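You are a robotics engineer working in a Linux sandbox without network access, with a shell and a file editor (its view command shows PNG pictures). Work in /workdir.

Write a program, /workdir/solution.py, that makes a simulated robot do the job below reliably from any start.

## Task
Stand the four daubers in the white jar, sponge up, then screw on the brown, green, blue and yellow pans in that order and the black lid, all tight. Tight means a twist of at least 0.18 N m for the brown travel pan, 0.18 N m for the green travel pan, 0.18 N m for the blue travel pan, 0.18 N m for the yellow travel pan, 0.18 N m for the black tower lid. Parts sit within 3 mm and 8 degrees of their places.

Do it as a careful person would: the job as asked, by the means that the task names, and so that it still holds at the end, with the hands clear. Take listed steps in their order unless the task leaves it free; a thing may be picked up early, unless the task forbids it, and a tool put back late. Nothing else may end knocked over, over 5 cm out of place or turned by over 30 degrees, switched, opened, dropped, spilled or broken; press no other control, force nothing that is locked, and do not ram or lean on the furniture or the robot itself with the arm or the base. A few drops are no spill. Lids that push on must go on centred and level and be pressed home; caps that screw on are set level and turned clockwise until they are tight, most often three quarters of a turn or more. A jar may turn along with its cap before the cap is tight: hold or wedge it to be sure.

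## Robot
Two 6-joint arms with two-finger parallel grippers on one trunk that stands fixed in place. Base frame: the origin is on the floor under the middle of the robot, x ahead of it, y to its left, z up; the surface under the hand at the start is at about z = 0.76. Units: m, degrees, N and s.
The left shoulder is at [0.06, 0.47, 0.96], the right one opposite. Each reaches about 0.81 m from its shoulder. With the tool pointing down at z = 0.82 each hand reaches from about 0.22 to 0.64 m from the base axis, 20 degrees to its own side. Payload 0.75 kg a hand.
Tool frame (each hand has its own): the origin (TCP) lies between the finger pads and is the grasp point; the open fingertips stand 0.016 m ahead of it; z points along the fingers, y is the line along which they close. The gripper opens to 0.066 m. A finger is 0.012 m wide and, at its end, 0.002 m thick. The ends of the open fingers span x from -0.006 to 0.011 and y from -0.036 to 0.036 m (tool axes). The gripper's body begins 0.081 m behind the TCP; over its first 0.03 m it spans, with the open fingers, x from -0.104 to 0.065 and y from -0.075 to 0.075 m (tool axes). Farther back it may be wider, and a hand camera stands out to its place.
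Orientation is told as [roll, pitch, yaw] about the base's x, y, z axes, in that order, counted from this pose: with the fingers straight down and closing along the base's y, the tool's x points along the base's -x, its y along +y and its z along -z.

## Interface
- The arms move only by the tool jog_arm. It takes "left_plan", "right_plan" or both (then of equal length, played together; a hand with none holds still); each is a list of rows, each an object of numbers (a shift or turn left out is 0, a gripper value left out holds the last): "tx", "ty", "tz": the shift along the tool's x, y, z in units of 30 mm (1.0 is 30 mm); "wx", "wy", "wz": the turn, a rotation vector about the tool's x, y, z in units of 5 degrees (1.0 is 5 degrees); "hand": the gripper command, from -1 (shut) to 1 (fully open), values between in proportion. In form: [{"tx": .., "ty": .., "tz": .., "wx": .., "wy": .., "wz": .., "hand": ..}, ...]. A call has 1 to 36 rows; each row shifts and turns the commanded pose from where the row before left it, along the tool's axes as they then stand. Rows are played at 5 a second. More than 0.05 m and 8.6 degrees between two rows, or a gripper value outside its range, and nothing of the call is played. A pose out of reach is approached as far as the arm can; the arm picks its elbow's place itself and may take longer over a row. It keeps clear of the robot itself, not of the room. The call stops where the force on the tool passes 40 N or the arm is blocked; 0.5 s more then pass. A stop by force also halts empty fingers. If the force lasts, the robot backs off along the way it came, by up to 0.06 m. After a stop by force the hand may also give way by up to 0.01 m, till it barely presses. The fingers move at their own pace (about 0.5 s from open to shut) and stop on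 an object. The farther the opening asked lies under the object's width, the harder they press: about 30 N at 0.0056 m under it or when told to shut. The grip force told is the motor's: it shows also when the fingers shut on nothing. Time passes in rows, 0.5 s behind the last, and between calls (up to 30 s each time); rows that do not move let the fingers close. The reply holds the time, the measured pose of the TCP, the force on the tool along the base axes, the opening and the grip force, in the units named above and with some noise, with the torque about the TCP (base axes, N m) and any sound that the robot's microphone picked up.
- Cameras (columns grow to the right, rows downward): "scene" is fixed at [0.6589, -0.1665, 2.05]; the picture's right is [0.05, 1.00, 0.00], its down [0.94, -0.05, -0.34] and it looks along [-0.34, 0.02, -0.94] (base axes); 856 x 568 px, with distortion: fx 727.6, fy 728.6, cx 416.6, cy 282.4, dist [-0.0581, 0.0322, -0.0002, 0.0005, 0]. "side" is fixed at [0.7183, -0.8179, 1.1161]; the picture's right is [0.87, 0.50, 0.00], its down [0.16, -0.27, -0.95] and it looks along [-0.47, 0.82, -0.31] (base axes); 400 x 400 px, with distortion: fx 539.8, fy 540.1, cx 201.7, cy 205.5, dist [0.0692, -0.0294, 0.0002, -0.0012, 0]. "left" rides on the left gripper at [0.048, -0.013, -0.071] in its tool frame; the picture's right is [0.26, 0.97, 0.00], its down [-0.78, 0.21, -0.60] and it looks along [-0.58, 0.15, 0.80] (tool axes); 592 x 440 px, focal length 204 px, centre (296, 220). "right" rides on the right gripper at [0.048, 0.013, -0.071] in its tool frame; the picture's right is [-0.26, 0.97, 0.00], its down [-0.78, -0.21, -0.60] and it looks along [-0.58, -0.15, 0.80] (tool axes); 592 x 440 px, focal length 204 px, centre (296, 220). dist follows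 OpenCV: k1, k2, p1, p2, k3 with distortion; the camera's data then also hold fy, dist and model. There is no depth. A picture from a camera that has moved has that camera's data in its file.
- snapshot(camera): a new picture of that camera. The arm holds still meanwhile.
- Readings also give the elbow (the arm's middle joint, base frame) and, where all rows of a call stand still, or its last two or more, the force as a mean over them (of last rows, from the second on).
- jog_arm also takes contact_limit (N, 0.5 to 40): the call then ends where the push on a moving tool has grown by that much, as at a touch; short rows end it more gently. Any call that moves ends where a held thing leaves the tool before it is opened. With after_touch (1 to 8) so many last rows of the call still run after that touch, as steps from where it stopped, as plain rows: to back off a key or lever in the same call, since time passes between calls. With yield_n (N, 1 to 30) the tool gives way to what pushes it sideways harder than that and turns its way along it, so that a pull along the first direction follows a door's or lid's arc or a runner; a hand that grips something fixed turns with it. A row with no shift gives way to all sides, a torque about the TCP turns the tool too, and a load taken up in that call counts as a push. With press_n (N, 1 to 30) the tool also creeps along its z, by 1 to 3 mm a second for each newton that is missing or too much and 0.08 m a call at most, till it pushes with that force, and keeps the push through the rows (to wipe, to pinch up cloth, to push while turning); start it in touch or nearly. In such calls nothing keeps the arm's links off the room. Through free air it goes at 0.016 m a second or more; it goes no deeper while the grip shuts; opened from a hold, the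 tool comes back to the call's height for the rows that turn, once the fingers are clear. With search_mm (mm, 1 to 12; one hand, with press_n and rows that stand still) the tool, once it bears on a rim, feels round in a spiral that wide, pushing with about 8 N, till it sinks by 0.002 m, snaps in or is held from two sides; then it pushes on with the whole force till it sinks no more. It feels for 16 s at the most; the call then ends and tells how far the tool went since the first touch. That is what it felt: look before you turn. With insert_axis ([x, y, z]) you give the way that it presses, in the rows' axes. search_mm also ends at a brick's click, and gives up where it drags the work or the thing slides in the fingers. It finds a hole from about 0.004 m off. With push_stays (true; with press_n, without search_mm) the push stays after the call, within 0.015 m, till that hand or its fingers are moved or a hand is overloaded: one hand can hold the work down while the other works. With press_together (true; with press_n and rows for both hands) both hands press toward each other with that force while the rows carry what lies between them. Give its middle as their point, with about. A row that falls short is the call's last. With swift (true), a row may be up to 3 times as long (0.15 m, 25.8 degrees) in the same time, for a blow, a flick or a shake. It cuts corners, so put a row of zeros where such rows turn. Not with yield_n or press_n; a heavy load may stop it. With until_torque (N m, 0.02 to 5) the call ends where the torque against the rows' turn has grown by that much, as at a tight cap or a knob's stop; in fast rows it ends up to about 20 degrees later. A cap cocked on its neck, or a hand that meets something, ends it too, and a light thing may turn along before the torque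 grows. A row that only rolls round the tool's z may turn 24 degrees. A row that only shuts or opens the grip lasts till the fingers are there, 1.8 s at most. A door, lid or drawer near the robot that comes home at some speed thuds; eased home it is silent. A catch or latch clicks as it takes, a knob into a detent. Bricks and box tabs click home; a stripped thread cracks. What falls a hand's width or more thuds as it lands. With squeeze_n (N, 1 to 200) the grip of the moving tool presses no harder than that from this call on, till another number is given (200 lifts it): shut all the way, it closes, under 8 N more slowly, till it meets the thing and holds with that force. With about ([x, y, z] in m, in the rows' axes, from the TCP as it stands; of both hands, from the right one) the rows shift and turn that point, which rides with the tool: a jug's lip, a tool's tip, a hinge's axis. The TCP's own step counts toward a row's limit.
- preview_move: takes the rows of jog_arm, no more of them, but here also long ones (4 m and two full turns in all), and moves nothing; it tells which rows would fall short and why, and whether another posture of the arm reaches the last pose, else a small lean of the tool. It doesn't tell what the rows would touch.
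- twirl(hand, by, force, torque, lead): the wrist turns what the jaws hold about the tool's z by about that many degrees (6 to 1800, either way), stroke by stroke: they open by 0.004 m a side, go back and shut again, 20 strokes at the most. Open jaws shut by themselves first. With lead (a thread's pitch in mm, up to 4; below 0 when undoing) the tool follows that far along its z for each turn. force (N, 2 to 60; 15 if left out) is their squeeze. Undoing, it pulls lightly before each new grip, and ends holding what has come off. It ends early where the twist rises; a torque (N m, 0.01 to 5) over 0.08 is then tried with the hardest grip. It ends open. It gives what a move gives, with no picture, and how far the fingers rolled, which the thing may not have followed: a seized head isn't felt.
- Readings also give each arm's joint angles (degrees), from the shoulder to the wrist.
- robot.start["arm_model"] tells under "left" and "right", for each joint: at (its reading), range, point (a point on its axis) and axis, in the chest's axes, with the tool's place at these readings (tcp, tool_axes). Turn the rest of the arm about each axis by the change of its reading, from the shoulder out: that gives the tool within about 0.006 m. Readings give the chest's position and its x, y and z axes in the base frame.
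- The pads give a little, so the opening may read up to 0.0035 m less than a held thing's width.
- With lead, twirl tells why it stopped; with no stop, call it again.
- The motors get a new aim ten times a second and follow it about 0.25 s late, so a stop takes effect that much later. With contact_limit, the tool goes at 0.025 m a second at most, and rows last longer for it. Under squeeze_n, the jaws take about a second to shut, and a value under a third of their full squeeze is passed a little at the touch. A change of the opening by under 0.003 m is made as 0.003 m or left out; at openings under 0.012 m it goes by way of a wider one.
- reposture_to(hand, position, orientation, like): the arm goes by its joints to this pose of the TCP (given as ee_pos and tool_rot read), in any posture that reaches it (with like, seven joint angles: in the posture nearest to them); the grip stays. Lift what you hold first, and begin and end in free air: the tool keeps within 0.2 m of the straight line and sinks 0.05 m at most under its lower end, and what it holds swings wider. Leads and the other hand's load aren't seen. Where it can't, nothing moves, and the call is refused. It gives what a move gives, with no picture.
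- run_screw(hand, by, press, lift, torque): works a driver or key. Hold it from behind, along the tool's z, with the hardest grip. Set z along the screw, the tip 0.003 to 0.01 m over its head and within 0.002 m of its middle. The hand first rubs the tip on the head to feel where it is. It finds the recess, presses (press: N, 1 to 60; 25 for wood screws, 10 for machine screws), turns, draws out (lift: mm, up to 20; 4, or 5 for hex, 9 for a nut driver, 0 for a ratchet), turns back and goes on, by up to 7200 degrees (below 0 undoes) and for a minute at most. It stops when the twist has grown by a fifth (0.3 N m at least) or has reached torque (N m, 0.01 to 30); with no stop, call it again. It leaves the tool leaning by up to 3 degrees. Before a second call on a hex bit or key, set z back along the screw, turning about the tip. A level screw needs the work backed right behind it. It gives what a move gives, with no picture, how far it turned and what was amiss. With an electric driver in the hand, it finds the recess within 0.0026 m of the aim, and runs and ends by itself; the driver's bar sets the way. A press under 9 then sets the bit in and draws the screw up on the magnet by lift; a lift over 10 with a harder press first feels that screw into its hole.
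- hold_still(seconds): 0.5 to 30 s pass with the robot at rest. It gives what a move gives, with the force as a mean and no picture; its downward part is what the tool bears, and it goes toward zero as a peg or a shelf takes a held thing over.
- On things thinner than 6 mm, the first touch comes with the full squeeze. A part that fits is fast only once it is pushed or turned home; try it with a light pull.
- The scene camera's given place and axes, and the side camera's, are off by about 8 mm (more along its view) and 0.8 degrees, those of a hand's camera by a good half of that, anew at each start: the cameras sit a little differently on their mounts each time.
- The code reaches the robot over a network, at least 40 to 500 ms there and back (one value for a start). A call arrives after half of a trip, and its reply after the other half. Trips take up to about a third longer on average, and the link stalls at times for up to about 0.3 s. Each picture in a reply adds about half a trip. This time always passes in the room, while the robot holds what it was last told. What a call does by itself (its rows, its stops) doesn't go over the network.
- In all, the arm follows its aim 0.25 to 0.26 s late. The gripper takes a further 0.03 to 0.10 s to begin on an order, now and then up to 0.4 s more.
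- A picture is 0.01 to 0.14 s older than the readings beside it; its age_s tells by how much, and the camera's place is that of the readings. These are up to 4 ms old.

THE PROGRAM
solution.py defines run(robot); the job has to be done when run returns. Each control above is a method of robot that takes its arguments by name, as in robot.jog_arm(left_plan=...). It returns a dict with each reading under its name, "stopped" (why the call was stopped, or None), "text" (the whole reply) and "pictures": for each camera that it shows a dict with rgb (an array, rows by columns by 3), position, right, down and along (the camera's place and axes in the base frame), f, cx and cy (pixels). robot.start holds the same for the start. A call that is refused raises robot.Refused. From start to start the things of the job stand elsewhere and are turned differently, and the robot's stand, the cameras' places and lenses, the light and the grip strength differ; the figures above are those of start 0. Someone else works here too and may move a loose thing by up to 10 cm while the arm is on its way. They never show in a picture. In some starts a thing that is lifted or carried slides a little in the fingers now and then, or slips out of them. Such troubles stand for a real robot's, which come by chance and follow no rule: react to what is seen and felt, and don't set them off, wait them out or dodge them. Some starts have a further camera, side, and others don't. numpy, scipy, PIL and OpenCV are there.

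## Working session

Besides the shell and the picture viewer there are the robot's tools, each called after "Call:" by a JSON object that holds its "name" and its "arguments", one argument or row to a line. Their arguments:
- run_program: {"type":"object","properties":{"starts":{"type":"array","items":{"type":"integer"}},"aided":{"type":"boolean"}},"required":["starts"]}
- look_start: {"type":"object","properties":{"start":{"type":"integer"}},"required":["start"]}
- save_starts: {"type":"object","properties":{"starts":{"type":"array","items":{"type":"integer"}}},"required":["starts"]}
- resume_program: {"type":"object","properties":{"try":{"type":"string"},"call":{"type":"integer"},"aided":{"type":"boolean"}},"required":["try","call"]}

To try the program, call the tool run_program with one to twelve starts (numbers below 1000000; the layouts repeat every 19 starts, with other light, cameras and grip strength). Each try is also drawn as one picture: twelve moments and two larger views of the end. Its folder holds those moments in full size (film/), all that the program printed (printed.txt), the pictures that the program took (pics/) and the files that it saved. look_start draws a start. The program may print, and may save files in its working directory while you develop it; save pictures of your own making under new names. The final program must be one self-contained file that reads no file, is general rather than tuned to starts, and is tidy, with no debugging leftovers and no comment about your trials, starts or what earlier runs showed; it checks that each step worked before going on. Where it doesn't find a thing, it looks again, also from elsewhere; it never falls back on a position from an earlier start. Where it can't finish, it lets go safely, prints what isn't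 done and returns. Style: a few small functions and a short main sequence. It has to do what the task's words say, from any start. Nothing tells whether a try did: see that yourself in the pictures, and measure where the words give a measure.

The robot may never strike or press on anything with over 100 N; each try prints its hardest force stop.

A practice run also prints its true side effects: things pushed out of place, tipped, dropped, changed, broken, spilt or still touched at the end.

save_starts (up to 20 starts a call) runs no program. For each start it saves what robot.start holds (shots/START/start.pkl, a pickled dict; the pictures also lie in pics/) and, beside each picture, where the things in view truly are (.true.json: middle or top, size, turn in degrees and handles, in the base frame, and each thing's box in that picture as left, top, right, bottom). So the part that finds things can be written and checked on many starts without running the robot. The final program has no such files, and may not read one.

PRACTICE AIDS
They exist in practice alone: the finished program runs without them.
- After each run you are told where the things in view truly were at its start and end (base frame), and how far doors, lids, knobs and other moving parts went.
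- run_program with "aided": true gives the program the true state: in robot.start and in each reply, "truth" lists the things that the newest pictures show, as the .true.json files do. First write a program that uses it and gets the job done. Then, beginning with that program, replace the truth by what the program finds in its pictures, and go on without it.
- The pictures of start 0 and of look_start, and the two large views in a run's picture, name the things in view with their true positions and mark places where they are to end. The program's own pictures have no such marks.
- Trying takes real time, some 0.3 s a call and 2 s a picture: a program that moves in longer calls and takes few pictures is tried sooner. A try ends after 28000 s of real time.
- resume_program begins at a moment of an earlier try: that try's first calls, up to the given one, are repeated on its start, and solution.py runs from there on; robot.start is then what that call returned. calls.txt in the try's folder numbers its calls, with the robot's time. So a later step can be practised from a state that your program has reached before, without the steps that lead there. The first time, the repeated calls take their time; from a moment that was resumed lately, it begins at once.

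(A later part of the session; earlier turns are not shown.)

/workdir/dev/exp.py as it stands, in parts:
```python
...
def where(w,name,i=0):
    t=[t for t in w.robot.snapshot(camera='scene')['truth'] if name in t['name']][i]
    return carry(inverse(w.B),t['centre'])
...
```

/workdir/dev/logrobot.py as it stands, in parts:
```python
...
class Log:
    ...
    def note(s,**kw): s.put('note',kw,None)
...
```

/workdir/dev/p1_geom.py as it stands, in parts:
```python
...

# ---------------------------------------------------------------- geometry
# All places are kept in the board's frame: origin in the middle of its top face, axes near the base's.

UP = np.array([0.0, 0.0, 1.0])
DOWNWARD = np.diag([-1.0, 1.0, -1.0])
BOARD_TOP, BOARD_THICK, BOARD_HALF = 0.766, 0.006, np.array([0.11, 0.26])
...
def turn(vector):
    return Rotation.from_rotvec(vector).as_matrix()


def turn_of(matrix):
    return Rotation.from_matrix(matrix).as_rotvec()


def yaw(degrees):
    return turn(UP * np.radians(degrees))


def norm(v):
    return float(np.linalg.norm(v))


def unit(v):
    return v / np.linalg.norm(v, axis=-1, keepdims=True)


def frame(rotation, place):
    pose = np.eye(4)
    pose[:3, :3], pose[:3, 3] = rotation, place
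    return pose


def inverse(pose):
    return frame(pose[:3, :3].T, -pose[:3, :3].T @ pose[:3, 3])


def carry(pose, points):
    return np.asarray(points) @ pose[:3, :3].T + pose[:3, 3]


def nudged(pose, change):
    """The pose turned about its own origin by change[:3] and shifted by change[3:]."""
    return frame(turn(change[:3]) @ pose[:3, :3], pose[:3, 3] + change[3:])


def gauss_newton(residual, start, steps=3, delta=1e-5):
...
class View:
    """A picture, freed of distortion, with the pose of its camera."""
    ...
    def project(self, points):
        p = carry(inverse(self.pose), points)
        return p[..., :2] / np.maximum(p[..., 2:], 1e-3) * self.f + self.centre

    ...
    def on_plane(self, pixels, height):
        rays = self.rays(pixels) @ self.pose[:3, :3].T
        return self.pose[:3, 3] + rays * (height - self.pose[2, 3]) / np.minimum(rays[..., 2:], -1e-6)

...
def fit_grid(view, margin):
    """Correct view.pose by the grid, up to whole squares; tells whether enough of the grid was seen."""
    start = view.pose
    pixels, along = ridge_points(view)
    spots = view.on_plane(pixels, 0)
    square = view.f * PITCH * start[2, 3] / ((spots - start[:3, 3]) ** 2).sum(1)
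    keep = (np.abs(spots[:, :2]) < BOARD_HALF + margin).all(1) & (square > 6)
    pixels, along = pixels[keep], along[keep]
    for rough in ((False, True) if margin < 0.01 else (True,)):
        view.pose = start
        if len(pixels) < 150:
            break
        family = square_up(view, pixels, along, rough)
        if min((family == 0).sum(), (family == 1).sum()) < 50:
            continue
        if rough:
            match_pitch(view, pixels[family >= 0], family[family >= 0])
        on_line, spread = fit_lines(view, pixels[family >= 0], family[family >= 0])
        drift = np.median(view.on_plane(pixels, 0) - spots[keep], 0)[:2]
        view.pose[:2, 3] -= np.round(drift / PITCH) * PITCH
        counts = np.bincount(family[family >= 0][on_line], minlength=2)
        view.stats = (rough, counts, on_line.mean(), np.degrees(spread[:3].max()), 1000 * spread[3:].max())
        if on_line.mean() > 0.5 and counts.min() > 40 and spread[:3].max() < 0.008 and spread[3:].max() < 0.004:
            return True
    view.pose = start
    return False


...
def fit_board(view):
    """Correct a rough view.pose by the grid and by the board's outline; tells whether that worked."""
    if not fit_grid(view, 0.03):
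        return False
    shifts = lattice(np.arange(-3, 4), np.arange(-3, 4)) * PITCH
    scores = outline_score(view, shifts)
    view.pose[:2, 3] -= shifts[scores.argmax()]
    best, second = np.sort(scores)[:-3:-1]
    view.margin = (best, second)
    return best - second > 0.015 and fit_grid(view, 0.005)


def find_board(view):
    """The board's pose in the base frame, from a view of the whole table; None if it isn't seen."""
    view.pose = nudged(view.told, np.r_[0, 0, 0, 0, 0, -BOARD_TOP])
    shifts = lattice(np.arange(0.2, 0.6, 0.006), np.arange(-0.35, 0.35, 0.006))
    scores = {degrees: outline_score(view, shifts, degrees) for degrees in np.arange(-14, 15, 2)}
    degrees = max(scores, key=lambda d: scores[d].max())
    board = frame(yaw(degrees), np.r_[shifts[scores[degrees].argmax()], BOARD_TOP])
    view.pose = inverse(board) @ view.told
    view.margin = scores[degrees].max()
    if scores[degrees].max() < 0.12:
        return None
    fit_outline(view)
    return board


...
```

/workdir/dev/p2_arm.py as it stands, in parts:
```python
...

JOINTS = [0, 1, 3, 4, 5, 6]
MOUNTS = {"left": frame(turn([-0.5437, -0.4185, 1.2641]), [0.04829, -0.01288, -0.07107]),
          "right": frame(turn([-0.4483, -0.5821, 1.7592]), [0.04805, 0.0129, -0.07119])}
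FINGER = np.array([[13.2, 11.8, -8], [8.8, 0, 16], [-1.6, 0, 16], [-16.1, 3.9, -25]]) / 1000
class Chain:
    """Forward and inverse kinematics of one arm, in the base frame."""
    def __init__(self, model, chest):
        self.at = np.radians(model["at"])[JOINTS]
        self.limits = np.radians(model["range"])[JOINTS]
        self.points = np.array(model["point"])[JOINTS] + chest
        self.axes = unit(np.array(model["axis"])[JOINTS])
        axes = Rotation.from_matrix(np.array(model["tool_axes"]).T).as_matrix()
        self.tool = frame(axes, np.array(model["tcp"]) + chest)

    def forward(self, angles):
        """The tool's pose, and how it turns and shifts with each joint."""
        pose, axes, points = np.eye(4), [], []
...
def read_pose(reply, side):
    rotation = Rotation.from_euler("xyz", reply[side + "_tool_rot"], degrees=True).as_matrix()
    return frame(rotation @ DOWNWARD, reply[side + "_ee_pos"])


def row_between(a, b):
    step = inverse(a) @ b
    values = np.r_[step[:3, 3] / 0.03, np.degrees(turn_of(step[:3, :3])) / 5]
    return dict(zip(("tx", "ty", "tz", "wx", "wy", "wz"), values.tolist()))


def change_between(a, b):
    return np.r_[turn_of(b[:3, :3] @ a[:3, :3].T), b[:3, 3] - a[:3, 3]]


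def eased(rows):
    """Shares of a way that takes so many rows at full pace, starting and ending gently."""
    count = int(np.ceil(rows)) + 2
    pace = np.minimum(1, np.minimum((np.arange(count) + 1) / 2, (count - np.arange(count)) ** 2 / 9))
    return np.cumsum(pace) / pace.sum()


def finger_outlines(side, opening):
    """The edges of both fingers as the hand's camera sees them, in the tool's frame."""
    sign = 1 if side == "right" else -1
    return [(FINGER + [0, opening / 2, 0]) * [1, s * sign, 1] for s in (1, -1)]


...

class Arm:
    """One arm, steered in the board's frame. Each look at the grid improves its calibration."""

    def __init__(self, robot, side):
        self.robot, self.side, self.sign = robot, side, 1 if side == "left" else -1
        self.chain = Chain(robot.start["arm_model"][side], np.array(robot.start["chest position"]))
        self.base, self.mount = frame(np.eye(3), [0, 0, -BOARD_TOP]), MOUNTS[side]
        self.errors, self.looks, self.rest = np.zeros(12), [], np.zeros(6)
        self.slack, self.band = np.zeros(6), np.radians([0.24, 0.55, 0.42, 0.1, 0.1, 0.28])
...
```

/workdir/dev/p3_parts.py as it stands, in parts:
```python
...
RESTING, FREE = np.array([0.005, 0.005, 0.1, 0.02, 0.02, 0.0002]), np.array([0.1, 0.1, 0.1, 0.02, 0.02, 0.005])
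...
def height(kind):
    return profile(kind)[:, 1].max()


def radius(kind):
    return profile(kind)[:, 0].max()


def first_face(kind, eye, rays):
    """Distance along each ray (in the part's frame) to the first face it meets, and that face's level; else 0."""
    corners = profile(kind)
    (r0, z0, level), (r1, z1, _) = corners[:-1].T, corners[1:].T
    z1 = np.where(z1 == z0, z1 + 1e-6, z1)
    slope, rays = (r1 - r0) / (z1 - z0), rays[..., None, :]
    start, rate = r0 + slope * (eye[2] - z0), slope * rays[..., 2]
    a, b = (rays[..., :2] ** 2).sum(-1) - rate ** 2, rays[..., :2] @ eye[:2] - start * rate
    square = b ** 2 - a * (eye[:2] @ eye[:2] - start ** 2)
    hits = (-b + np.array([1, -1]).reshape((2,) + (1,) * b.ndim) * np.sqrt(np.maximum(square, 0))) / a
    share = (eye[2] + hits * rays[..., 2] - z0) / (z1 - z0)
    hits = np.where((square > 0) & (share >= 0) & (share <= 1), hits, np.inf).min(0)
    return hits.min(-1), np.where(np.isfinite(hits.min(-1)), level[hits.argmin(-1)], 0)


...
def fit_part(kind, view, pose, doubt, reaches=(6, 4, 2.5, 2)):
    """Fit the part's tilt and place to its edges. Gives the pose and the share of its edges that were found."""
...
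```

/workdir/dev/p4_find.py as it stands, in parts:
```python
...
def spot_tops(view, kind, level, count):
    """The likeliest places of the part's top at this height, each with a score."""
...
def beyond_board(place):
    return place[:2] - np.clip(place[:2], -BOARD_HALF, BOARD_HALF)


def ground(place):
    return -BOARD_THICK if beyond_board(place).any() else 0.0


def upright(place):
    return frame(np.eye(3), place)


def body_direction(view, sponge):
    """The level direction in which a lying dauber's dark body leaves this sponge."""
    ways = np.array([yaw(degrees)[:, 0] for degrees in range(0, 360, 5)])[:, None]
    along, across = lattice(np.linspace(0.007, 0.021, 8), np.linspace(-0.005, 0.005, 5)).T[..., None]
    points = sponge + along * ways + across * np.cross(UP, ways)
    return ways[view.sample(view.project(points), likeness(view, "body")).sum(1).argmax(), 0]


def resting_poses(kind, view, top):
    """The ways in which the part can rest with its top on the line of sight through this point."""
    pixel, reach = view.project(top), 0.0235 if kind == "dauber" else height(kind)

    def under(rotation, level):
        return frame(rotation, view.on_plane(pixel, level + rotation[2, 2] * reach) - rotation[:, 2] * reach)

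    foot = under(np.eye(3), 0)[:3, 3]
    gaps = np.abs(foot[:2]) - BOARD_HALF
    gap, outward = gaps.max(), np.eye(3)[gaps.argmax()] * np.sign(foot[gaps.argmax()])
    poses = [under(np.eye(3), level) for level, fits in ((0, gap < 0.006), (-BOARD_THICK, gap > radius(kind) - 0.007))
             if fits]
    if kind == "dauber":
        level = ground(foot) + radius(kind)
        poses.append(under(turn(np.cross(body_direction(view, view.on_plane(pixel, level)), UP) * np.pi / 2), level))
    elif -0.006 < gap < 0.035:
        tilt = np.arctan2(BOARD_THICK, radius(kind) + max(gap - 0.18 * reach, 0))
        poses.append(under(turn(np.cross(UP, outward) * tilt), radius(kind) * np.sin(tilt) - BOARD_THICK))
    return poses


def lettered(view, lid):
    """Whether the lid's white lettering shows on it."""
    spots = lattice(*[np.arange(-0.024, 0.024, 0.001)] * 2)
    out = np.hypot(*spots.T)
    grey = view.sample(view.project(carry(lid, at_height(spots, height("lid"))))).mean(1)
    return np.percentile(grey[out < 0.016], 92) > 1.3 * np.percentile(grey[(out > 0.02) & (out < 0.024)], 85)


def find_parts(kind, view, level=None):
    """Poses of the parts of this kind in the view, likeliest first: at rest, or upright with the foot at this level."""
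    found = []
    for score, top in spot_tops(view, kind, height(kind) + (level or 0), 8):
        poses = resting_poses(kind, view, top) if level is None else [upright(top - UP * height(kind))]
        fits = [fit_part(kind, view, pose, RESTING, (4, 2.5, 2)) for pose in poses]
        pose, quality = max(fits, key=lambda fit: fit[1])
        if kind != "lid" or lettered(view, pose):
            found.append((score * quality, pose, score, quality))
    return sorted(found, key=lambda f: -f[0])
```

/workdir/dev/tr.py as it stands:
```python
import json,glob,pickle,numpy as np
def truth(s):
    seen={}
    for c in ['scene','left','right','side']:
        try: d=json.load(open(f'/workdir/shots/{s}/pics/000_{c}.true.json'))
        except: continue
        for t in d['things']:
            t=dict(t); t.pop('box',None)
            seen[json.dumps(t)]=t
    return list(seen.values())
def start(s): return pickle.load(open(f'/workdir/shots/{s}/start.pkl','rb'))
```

```bash
cd /workdir; cut -c1-420 runs/018_start6/printed.txt | head -4; tail -30 runs/018_start6/printed.txt | cut -c1-24 | paste - - - - -
```

```text
{'stopped': None, 'text': 'every row is in reach', 'every row is in reach': '', 'truth': [{'name': 'white dauber jar', 'centre': [0.381, -0.093, 0.783], 'size': [0.055, 0.055, 0.034], 'yaw': -44.0, 'tilt': 0, 'foot_top_z': [0.766, 0.8]}, {'name': 'dauber', 'centre': [0.222, -0.106, 0.767], 'size': [0.015, 0.015, 0.028], 'yaw': 95.0, 'tilt': 90, 'foot_top_z': [0.757, 0.778]}, {'name': 'dauber', 'centre': [0.341, 0.098
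{'stopped': None, 'text': "right hand would fall short: row 2 (row 2: the arm would meet the robot's body; short by 0.07 m and 0.0 degrees; no clear posture reaches the last pose from here)", 'right hand would fall short': "row 2 (row 2: the arm would meet the robot's body; short by 0.07 m and 0.0 degrees; no clear posture reaches the last pose from here)", 'truth': [{'name': 'white dauber jar', 'centre': [0.381, -0.
every row is in reach
-0.1 0.012 0 0 0.206 right hand would fall short: row 2 (row 2: the arm would meet the robot's body; short by 0.009 m and 0.0 degrees; no clear posture reaches the last po
-0.1 0.012 0 0 0.206 rig	-0.1 0.012 90 0 0.234 ri	-0.1 0.012 180 0 0.202 r	-0.1 0.012 0 45 0.283 ri	-0.1 0.012 60 25 0.251 r
-0.1 0.06 0 0 0.190 righ	-0.1 0.06 90 0 0.222 rig	-0.1 0.06 180 0 0.186 ri	-0.1 0.06 0 45 0.206 rig	-0.1 0.06 60 25 0.226 ri
-0.1 0.1 0 0 0.084 right	-0.1 0.1 90 0 0.084 righ	-0.1 0.1 180 0 0.084 rig	-0.1 0.1 0 45 0.084 righ	-0.1 0.1 60 25 0.084 rig
-0.3 0.012 0 0 0.206 rig	-0.3 0.012 90 0 0.234 ri	-0.3 0.012 180 0 0.202 r	-0.3 0.012 0 45 0.279 ri	-0.3 0.012 60 25 0.251 r
-0.3 0.06 0 0 0.190 righ	-0.3 0.06 90 0 0.218 rig	-0.3 0.06 180 0 0.186 ri	-0.3 0.06 0 45 0.206 rig	-0.3 0.06 60 25 0.226 ri
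-0.3 0.1 0 0 0.084 right	-0.3 0.1 90 0 0.084 righ	-0.3 0.1 180 0 0.084 rig	-0.3 0.1 0 45 0.084 righ	-0.3 0.1 60 25 0.084 rig
```

```bash
cd /workdir/dev; python3 - <<'E'
p='p2_arm.py'; s=open(p).read()
a=s.index('class Arm:')
s=s[:a]+'''class Trouble(Exception):
    """A step did not work out."""


class Arm:
    """One arm, steered in the board's frame. Each look at the grid improves its calibration."""

    def __init__(self, robot, side):
        self.robot, self.side, self.sign = robot, side, 1 if side == "left" else -1
        self.chain = Chain(robot.start["arm_model"][side], np.array(robot.start["chest position"]))
        self.base, self.mount = upright(-UP * BOARD_TOP), MOUNTS[side]
        self.errors, self.looks, self.rest = np.zeros(12), [], np.zeros(6)
        self.slack, self.band = np.zeros(6), np.radians([0.24, 0.55, 0.42, 0.1, 0.1, 0.28])
        self.load = None
        self.read(robot.start)

    def read(self, reply):
        self.reply, self.told = reply, read_pose(reply, self.side)
        angles = np.radians(reply[self.side + "_joint angles"])[JOINTS]
        solved = self.chain.solve(self.told, angles)
        self.angles = angles if solved is None else solved
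        self.opening = reply[self.side + "_gripper_width"]

    def model(self, angles, errors):
        """The tool's true pose for these joint readings."""
        return nudged(np.eye(4), errors[6:]) @ self.base @ self.chain.forward(angles + errors[:6])[0]

    @property
    def pose(self):
        return nudged(self.model(self.angles, self.errors), self.rest)

    def solve(self, goal, near):
        """The joint readings at which the tool truly has this pose, or None."""
        placed = nudged(np.eye(4), self.errors[6:]) @ self.base
        angles = self.chain.solve(inverse(placed) @ nudged(goal, -self.rest), near + self.errors[:6])
        return None if angles is None else angles - self.errors[:6]

    def posture(self, goal):
        """Joint readings for this pose with the wrist bent downward and each joint well in its range, or None."""
        shoulder = carry(self.base, self.chain.points[1])
        if norm(carry(goal, -UP * self.chain.hand) - shoulder) > self.chain.reach + 0.02:
            return None
        way = goal[:3, 3] - shoulder
        angles = self.solve(goal, np.r_[-self.sign * np.arctan2(way[1], way[0]), np.radians([20, 70, 0, 70, 0])])
        if angles is None:
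            return None
        if angles[4] < 0:
            angles = angles * [1, 1, 1, 1, -1, 1] + [0, 0, 0, np.pi, 0, np.pi]
        angles = (angles + np.pi) % (2 * np.pi) - np.pi
        return angles if ((angles > LIMITS[0]) & (angles < LIMITS[1])).all() else None

    def route(self, goal, stride=0.035, swing=7.0):
        """Joint readings along the straight way to the goal."""
        start = self.pose
        bend = norm(change_between(start, goal)[:3])
        end = self.solve(goal, self.angles) if bend < 0.1 else self.posture(goal)
        if end is None:
            raise Trouble("a pose is out of reach")
        shift, sweep = goal[:3, 3] - start[:3, 3], np.abs(end - self.angles)[3:].max()
        way = [self.angles]
        for share in eased(max(norm(shift) / stride, np.degrees(max(bend, sweep)) / swing)):
            angles = self.angles + share * (end - self.angles)
            rotation = turn(self.rest[:3]) @ self.model(angles, self.errors)[:3, :3]
            way.append(self.solve(frame(rotation, start[:3, 3] + share * shift), angles))
            if way[-1] is None:
                raise Trouble("a way is out of reach")
        return way

    def jog(self, rows, **options):
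        """Play rows; gives the reason of a stop, or None."""
        for i in range(0, len(rows), 36):
            try:
                self.read(self.robot.jog_arm(**{self.side + "_plan": rows[i:i + 36]}, **options))
            except self.robot.Refused as refusal:
                raise Trouble(str(refusal))
            if self.reply["stopped"]:
                self.slack = np.zeros(6)
                return self.reply["stopped"]
        return None

    def follow(self, way):
        """Lead the joints along this way; each joint's aim runs ahead of it by its friction."""
        before, slack, aims = self.slack, self.slack, [way[0] + self.slack]
        for a, b in zip(way, way[1:]):
            moving = (np.abs(b - a) > 2e-4) | (np.abs(way[-1] - a) > 5e-4) & (np.sign(b - a) == np.sign(way[-1] - a))
            slack = np.where(moving, np.sign(b - a) * self.band, slack)
            aims.append(b + slack)
        poses = [self.chain.forward(aim)[0] for aim in aims]
        stopped = self.jog([row for a, b in zip(poses, poses[1:]) for row in rows_between(a, b)])
        if stopped:
            raise Trouble(stopped)
        short = (way[-1] - self.angles) * np.sign(slack)
        turned_back = (slack * before < 0) & (np.abs(way[-1] - way[0]).max() < 0.1)
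        self.band = np.clip(self.band + turned_back * 0.3 * np.clip(short, -0.005, 0.005), 0.001, 0.016)
        self.slack = np.sign(slack) * self.band

    def move(self, goal, within=0.012, stride=0.035):
        """Go straight to the goal, and correct till the tool is that near to it (in height, at least to 1.2 mm)."""
        trace = []  #dbg
        for attempt in range(8):
            self.follow(self.route(goal, stride))
            miss = (goal - self.pose)[:3, 3]
            trace.append(np.round(miss * 1000, 1))  #dbg
            if norm(miss[:2]) < within and abs(miss[2]) < max(within, 0.0012):
                break
            if attempt > 1 and norm(miss) > 0.006:
                raise Trouble("the %s arm is held up" % self.side)
        if within < 0.01: say("   move", within * 1000, *trace)  #dbg

    def grip(self, opening, **options):
        self.jog([{"hand": float(np.clip(opening / 0.033 - 1, -1, 1))}, {}, {}], **options)

    def snapshot(self):
        view = View(self.robot.snapshot(camera=self.side)["pictures"][self.side])
        crept = view.told @ inverse(MOUNTS[self.side])
        if norm((crept - self.told)[:3, 3]) > 0.0004:
            solved = self.chain.solve(crept, self.angles)
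            self.angles, self.told = (self.angles if solved is None else solved), crept
        self.place_view(view)
        return view

    def place_view(self, view):
        """Give the view its expected pose, and mask the fingers in it."""
        hidden, view.pose = np.zeros(view.free.shape, np.uint8), self.mount
        for outline in finger_outlines(self.side, self.opening):
            outer, tip, heel, inner = view.project(outline)
            corners = [tip + 12 * (outer - tip), tip, heel, heel + 5 * (inner - heel)]
            corners.append([corners[0][0], corners[3][1]])
            cv2.fillPoly(hidden, [np.round(corners).astype(np.int32)], 1)
        view.free, view.pose = cv2.dilate(hidden, np.ones((7, 7))) == 0, self.pose @ self.mount

    def look(self):
        """A picture with its camera's pose corrected by the grid, where that is in view."""
        view = self.snapshot()
        expected = view.pose
        if fit_grid(view, 0.005) and norm((view.pose - expected)[:3, 3]) < 0.008:
            self.learn(view)
        else:
            view.pose = expected
            say("   (no grid)")  #dbg
        self.robot.note(pose=view.pose, tool=self.pose, mount=self.mount, opening=self.opening, side=self.side)  #dbg
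        say("   look", self.robot.pics, (view.pose - expected)[:3, 3] * 1000)  #dbg
        return view

    def learn(self, view):
        seen = view.pose @ inverse(self.mount)
        self.looks = [(angles, pose) for angles, pose in self.looks if norm(angles - self.angles) > 0.06][-24:]
        self.looks.append((self.angles, seen))
        scale = np.repeat([0.002, 0.0005], 3)
        doubt = np.r_[[0.01] * 3, [0.05] * 3, 0.005, 0.005, 0.02, [0.02] * 3]

        def misses(x):
            return np.array([change_between(self.model(angles, x), pose) / scale for angles, pose in self.looks])

        weight = 1 / np.sqrt(1 + (misses(self.errors) ** 2).mean(1, keepdims=True) / 9 * (len(self.looks) > 4))
        self.errors, _ = gauss_newton(lambda x: np.r_[(weight * misses(x)).ravel(), x / doubt], self.errors, 2)
        self.rest = change_between(self.model(self.angles, self.errors), seen)
'''
s=s.replace('''def row_between(a, b):
    step = inverse(a) @ b
    values = np.r_[step[:3, 3] / 0.03, np.degrees(turn_of(step[:3, :3])) / 5]
    return dict(zip(("tx", "ty", "tz", "wx", "wy", "wz"), values.tolist()))
''','''def rows_between(a, b):
    """The row from one pose to the next; halved where it would be too long."""
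    step = inverse(a) @ b
    values = np.r_[step[:3, 3] / 0.03, np.degrees(turn_of(step[:3, :3])) / 5]
    if max(norm(values[:3]), norm(values[3:])) > 1.65:
        middle = nudged(a, change_between(a, b) / 2)
        return rows_between(a, middle) + rows_between(middle, b)
    return [dict(zip(("tx", "ty", "tz", "wx", "wy", "wz"), values.tolist()))]
''')
s=s.replace('''JOINTS = [0, 1, 3, 4, 5, 6]
''','''JOINTS = [0, 1, 3, 4, 5, 6]
LIMITS = np.radians([[-165, -95, 12, -165, 14, -171], [165, 66, 165, 165, 120, 171]])
''')
s=s.replace('''        self.limits = np.radians(model["range"])[JOINTS]
''','')
open(p,'w').write(s)
p='p1_geom.py'; s=open(p).read()
s=s.replace('''def inverse(pose):''','''def upright(place):
    return frame(np.eye(3), place)


def inverse(pose):''')
s=s.replace('''
# ---------------------------------------------------------------- geometry''','''from dbg import *  #dbg

# ---------------------------------------------------------------- geometry''',1)
s=s.replace("1000 * spread[3:].max())","1000 * spread[3:].max())  #dbg").replace("view.margin = (best, second)","view.margin = (best, second)  #dbg").replace("view.margin = scores[degrees].max()","view.margin = scores[degrees].max()  #dbg")
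open(p,'w').write(s)
p='p4_find.py'; s=open(p).read()
s=s.replace('''def upright(place):
    return frame(np.eye(3), place)


''','')
open(p,'w').write(s)
E
cat > dbg.py <<'E'
import numpy as np
np.set_printoptions(suppress=True,linewidth=220,precision=1)
def say(*a): print(*a,flush=True)
def sh(p): return '%s tilt %s'%(p[:3,3]*1e3,np.degrees(p[:2,2]))
E
python3 - <<'E'
import sys; sys.path.insert(0,'/workdir/dev')
from tr import *; from p2_arm import *
np.set_printoptions(precision=4)
s=start(1)
for h in ('left','right'):
    m=s['arm_model'][h]; print({k:np.array(v).tolist() for k,v in m.items()})
    c=Chain(m,np.array(s['chest position'])); 
    for q in ([50,20,70,0,70,0],[50,40,20,0,70,0],[50,40,12,0,70,0],[50,40,2,0,70,0],[50,-20,120,0,70,0]):
        T=c.forward(np.radians(q))[0]; print(q,T[:3,3],T[:3,2],T[:3,0])
E
```

```text
{'at': [60.04, 13.35, 0.0, 72.58, 0.05, 95.38, 59.86], 'range': [[-175.0, 175.0], [-104.0, 70.0], [0.0, 0.0], [2.0, 178.0], [-175.0, 175.0], [-105.0, 126.0], [-175.0, 175.0]], 'point': [[0.06, 0.47, -0.048], [0.06, 0.47, 0.0], [0.06, 0.47, 0.0], [0.1235, 0.3598, 0.2782], [0.2231, 0.187, 0.2924], [0.2729, 0.1005, 0.2995], [0.2717, 0.1025, 0.1948]], 'axis': [[0.0, 0.0, -1.0], [0.8664, 0.4993, 0.0], [0.0, 0.0, 0.0], [0.8664, 0.4993, 0.0], [-0.4981, 0.8642, -0.0711], [0.8664, 0.4993, -0.0009], [0.0121, -0.0192, 0.9997]], 'slides': [False, False, False, False, False, False, False], 'tcp': [0.2706, 0.1044, 0.0998], 'tool_axes': [[-0.9999, 0.0024, 0.0114], [0.0026, 0.9998, 0.0192], [-0.0113, 0.0192, -0.9998]]}
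[50, 20, 70, 0, 70, 0] [0.3988 0.0663 1.034 ] [ 0.2204 -0.2627 -0.9394] [-0.6044  0.7191 -0.3429]
[50, 40, 20, 0, 70, 0] [ 0.4787 -0.029   1.1734] [ 0.4928 -0.5873 -0.6421] [-0.4133  0.4914 -0.7667]
[50, 40, 12, 0, 70, 0] [ 0.4742 -0.0236  1.2307] [ 0.5454 -0.6501 -0.5291] [-0.3407  0.4048 -0.8486]
[50, 40, 2, 0, 70, 0] [ 0.4614 -0.0083  1.2999] [ 0.5962 -0.7106 -0.3737] [-0.2408  0.2858 -0.9275]
[50, -20, 120, 0, 70, 0] [0.2423 0.2528 1.0136] [ 0.1122 -0.1337 -0.9846] [-0.6335  0.7538 -0.1746]
{'at': [59.82, 8.43, 0.0, 75.17, 0.0, 97.58, 59.62], 'range': [[-175.0, 175.0], [-104.0, 70.0], [0.0, 0.0], [2.0, 178.0], [-175.0, 175.0], [-105.0, 126.0], [-175.0, 175.0]], 'point': [[0.06, -0.47, -0.0481], [0.06, -0.47, 0.0], [0.06, -0.47, 0.0], [0.1117, -0.3811, 0.288], [0.2116, -0.2093, 0.3103], [0.2616, -0.1233, 0.3215], [0.2605, -0.1252, 0.2168]], 'axis': [[0.0, 0.0, 1.0], [-0.8645, 0.5027, 0.0], [0.0, 0.0, 0.0], [-0.8645, 0.5027, 0.0], [0.4996, 0.8591, 0.1115], [-0.8645, 0.5027, 0.0], [-0.0104, -0.0178, -0.9998]], 'slides': [False, False, False, False, False, False, False], 'tcp': [0.2596, -0.1269, 0.1218], 'tool_axes': [[-1.0, -0.0026, 0.0097], [-0.0028, 0.9998, -0.0178], [-0.0096, -0.0178, -0.9998]]}
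[50, 20, 70, 0, 70, 0] [ 0.3987 -0.0663  1.034 ] [ 0.2203  0.2626 -0.9394] [-0.6045 -0.7191 -0.3427]
[50, 40, 20, 0, 70, 0] [0.4786 0.0289 1.1734] [ 0.4927  0.5872 -0.6422] [-0.4134 -0.4914 -0.7665]
[50, 40, 12, 0, 70, 0] [0.4741 0.0235 1.2306] [ 0.5453  0.65   -0.5293] [-0.3408 -0.4049 -0.8484]
[50, 40, 2, 0, 70, 0] [0.4613 0.0083 1.2999] [ 0.5961  0.7105 -0.3739] [-0.241  -0.2859 -0.9275]
[50, -20, 120, 0, 70, 0] [ 0.2423 -0.2528  1.0136] [ 0.1121  0.1336 -0.9847] [-0.6335 -0.7538 -0.1744]
```

```bash
cd /workdir/dev; python3 - <<'E'
p='p2_arm.py'; s=open(p).read()
s=s.replace('''        self.tool = frame(axes, np.array(model["tcp"]) + chest)
''','''        self.tool = frame(axes, np.array(model["tcp"]) + chest)
        upper, fore, self.hand = np.linalg.norm(np.diff([*self.points[[1, 2, 4]], self.tool[:3, 3]], axis=0), axis=1)
        self.reach = upper + fore
''').replace("[[-165, -95, 12,","[[-165, -95, 22,")
open(p,'w').write(s)

p='p4_find.py'; s=open(p).read()
a=s.index('def resting_poses'); b=s.index('def lettered')
s=s[:a]+'''def resting_poses(kind, view, top, level):
    """The ways in which the part, so high on a tower, can rest with its top on the line of sight to this point."""
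    pixel, reach = view.project(top), 0.0235 if kind == "dauber" else height(kind)

    def under(rotation, foot):
        on_top = view.on_plane(pixel, foot + rotation[2, 2] * (level + reach))
        return frame(rotation, on_top - rotation[:, 2] * reach)

    place = under(np.eye(3), 0)[:3, 3]
    gaps = np.abs(place[:2]) - BOARD_HALF
    gap, outward = gaps.max(), np.eye(3)[gaps.argmax()] * np.sign(place[gaps.argmax()])
    poses = [under(np.eye(3), foot) for foot, fits in ((0, gap < 0.006), (-BOARD_THICK, gap > radius(kind) - 0.007))
             if fits]
    if kind == "dauber":
        foot = ground(place) + radius(kind)
        poses.append(under(turn(np.cross(body_direction(view, view.on_plane(pixel, foot)), UP) * np.pi / 2), foot))
    elif -0.006 < gap < 0.035:
        tilt = np.arctan2(BOARD_THICK, radius(kind) + max(gap - 0.18 * (level + reach), 0))
        poses.append(under(turn(np.cross(UP, outward) * tilt), radius(kind) * np.sin(tilt) - BOARD_THICK))
    return poses


'''+s[b:s.index('def find_parts')]+'''def find_parts(kind, view, level=0.0):
    """The parts of this kind that rest in the view, likeliest first."""
    found = []
    for score, top in spot_tops(view, kind, height(kind) + level, 8):
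        fits = [fit_part(kind, view, pose, RESTING, (5, 3, 2)) for pose in resting_poses(kind, view, top, level)]
        pose, quality = max(fits, key=lambda fit: fit[1])
        sure = score * quality > (0.12 if kind in ("jar", "lid") else 0.25) and quality > 0.4
        if sure and (kind != "lid" or lettered(view, pose)):
            found.append((score * quality, Part(kind, pose, level)))
    return [part for _, part in sorted(found, key=lambda f: -f[0])]
'''
open(p,'w').write(s)

p='p3_parts.py'; s=open(p).read()
s=s.replace('''def first_face''','''class Part(collections.namedtuple("Part", "kind pose level")):
    """A loose part, or the tower by its top part, whose foot is then level above the jar's."""

    @property
    def foot(self):
        return carry(self.pose, -UP * self.level)

    @property
    def top(self):
        return carry(self.pose, UP * height(self.kind))

    @property
    def tilt(self):
        return np.degrees(np.arccos(min(self.pose[2, 2], 1)))

    def at(self, pose):
        return self._replace(pose=pose)


def first_face''').replace("from p2_arm import *\n","from p2_arm import *\nimport collections\n")
open(p,'w').write(s)
E
cat > p5_plan.py <<'E'
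from p4_find import *

# ---------------------------------------------------------------- grips and ways that keep clear of things

ROLL_AXIS = 0.003
HOVER = 0.055
# For each kind: the height on its axis at which it is gripped, and the opening with which the fingers come.
GRIPS = {"jar": (0.014, 0.066), "dauber": (0.018, 0.026), "cap": (0.0095, 0.066)}
Grip = collections.namedtuple("Grip", "along opening lean")


def box(low, high, step=0.012):
    sides = [np.linspace(a, b, int((b - a) / step) + 2) for a, b in zip(low, high)]
    return np.stack(np.meshgrid(*sides), -1).reshape(-1, 3)


HAND_BODY = np.vstack([
    box([-0.022, -0.075, -0.1], [0.028, 0.075, -0.07]), box([0.04, -0.026, -0.087], [0.065, 0.026, -0.062]),
    box([-0.022, -0.025, -0.2], [0.028, 0.025, -0.1], 0.025),
    box([-0.021, -0.021, -0.023], [0.021, 0.021, 0]) @ turn([0, np.radians(25), 0]).T + [-0.0825, 0, -0.105]])
FINGER_BODY = np.array([(x, y, z) for z, back, front, thick in (
    (16, -4, 10, 3), (10, -6, 11, 5), (4, -8, 12, 8), (-8, -11, 14, 13), (-25, -17, 18, 18), (-45, -20, 25, 25))
    for x in np.linspace(back, front, 4) for y in (0, thick)]) / 1000
# The robot keeps this box round its hand off the platform that carries the arms.
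HAND_GUARD, PLATFORM_FRONT, PLATFORM_TOP = box([-0.043, -0.075, -0.13], [0.047, 0.075, -0.05], 0.1), 0.159, 0.85


def pointing(place, azimuth, lean=0.0):
    """The tool's pose with its fingers down and then leaned toward the azimuth."""
    return frame(yaw(azimuth) @ turn([0, -np.radians(lean), 0]) @ DOWNWARD, place)


def raised(pose, rise):
    return upright(UP * rise) @ pose


def grip_pose(pose, grip, azimuth):
    """Where the tool is when it holds a part that has this pose."""
    return pose @ pointing(UP * grip.along, azimuth, grip.lean) @ upright([-ROLL_AXIS, 0, -0.012])


def fingers(opening):
    one = FINGER_BODY + [0, opening / 2, 0]
    return np.vstack([one, one * [1, -1, 1]])


def shell(part):
    """Points round the foot and the top of a part."""
    ring = np.array([yaw(degrees)[:, 0] for degrees in range(0, 360, 30)]) * radius(part.kind)
    return carry(part.pose, np.vstack([ring - UP * part.level, ring + UP * height(part.kind)]))


def gap_to(points, parts):
    """The least distance from these points to the parts, each taken as upright columns."""
    gap = 1.0
    for part in parts:
        top = shell(part)[:, 2].max()
        for middle in np.linspace(part.foot, part.top, 1 if part.tilt < 3 else 3):
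            aside = np.hypot(*(points - middle)[:, :2].T) - radius(part.kind)
            gap = min(gap, np.maximum(aside, points[:, 2] - top).min())
    return gap


def clearance(arm, tool, opening, parts):
    """How far the hand stays from the parts, the board and the robot's platform."""
    body = carry(tool, HAND_BODY)
    guard = carry(inverse(arm.base) @ tool, HAND_GUARD)
    off_platform = np.maximum(guard[:, 0] - PLATFORM_FRONT, guard[:, 2] - PLATFORM_TOP).min()
    off_board = np.maximum(body[:, 2], (np.abs(body[:, :2]) - BOARD_HALF).max(1)).min()
    return min(gap_to(np.vstack([body, carry(tool, fingers(opening))]), parts), off_platform, off_board,
               body[:, 2].min() + BOARD_THICK)


def best_azimuth(arm, part, grip, others, azimuths=range(0, 360, 15)):
    """The best way round to have this grip on the part, within reach and clear of the others; or None."""
    ranked = []
    for azimuth in azimuths:
        tool = grip_pose(part.pose, grip, azimuth)
        gap = clearance(arm, tool, grip.opening, others)
        if gap > 0.003:
            tips = carry(tool, [[0, grip.opening / 2, 0], [0, -grip.opening / 2, 0]])
            in_sight = carry(tool, [-0.06, 0, 0])
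            outside = sum(norm(beyond_board(point)) for point in (*tips, in_sight))
            roll = np.abs(np.degrees(np.arctan2(*(tool[:3, :3].T @ outward_of(arm, tool))[1::-1] * [1, -1])))
            ranked.append((0.04 * roll + 100 * outside - 1000 * min(gap, 0.012), azimuth, tool))
    for _, azimuth, tool in sorted(ranked, key=lambda r: r[0]):
        if arm.posture(tool) is not None and arm.posture(raised(tool, HOVER)) is not None:
            return azimuth
    return None


def outward_of(arm, tool):
    """The level direction from the arm's shoulder to the tool."""
    return unit((tool[:3, 3] - carry(arm.base, arm.chain.points[1])) * [1, 1, 0])


def grip_for(part, lean=0.0):
    along, opening = GRIPS.get(part.kind, GRIPS["cap"])
    return Grip(0.012 if part.tilt > 45 else along, opening, lean)


def travel(arm, goal, parts, within=0.012):
    """Take the hand and its load to the goal, as low as keeps them clear of the parts."""
    points = [HAND_BODY, fingers(arm.opening)] + ([shell(arm.load)] if arm.load else [])
    points, start = np.vstack(points), arm.pose
    for level in np.arange(0, 0.3, 0.01):
        first, last = (raised(pose, max(level - pose[2, 3], 0)) for pose in (start, goal))
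        turns = [arm.model(angles, arm.errors)[:3, :3] for angles in
                 np.linspace(arm.angles, reachable(arm, last), int(norm((last - first)[:3, 3]) / 0.015) + 8)]
        swept = np.vstack([carry(frame(rotation, place), points) for rotation, place in
                           zip(turns, np.linspace(first[:3, 3], last[:3, 3], len(turns)))])
        if min(gap_to(swept, parts), swept[:, 2].min()) > 0.012:
            break
    if first[2, 3] > start[2, 3]:
        arm.move(first, 0.005)
    if last[2, 3] > goal[2, 3]:
        arm.move(last)
    arm.move(goal, within)


def reachable(arm, goal):
    angles = arm.posture(goal)
    if angles is None:
        raise Trouble("a pose is out of the %s arm's reach" % arm.side)
    return angles
E
cat > logrobot.py <<'E'
import pickle,numpy as np
class Log:
    def __init__(s,robot):
        s.robot=robot; s.start=robot.start; s.Refused=robot.Refused; s.n=0; s.pics=0; s.truth=robot.start.get('truth')
        s.f=open('log.pkl','wb'); s.put('start',{},robot.start)
    def put(s,name,kw,r):
        pickle.dump((name,kw,r),s.f); s.f.flush()
    def note(s,**kw): s.put('note',kw,None)
    def __getattr__(s,name):
        def call(**kw):
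            r=getattr(s.robot,name)(**kw); s.n+=1; s.put(name,kw,r)
            if name=='snapshot': s.pics+=1; s.truth=r.get('truth')
            for l in r.get('text','').split('\n'):
                if 'sound' in l or 'hear' in l: print('   SOUND',s.n,l)
            return r
        return call
def readlog(path):
    f=open(path+'/log.pkl','rb'); out=[]
    while True:
        try: out.append(pickle.load(f))
        except EOFError: return out
E
grep -n "" /workdir/runs/016_start1/calls.txt | head -5; ls /workdir/runs/016_start1/pics | head; du -sh /workdir/runs; df -h /workdir | tail -1
```

```text
1:1 2.8 s jog_arm
2:2 5.7 s jog_arm
3:3 6.1 s snapshot
4:4 13.5 s jog_arm
5:5 13.8 s snapshot
000_left.json
000_left.png
000_right.json
000_right.png
000_scene.json
000_scene.png
000_side.json
000_side.png
004_scene.json
004_scene.png
674M	/workdir/runs
/dev/vda        252G  2.5G   79G   3% /
```

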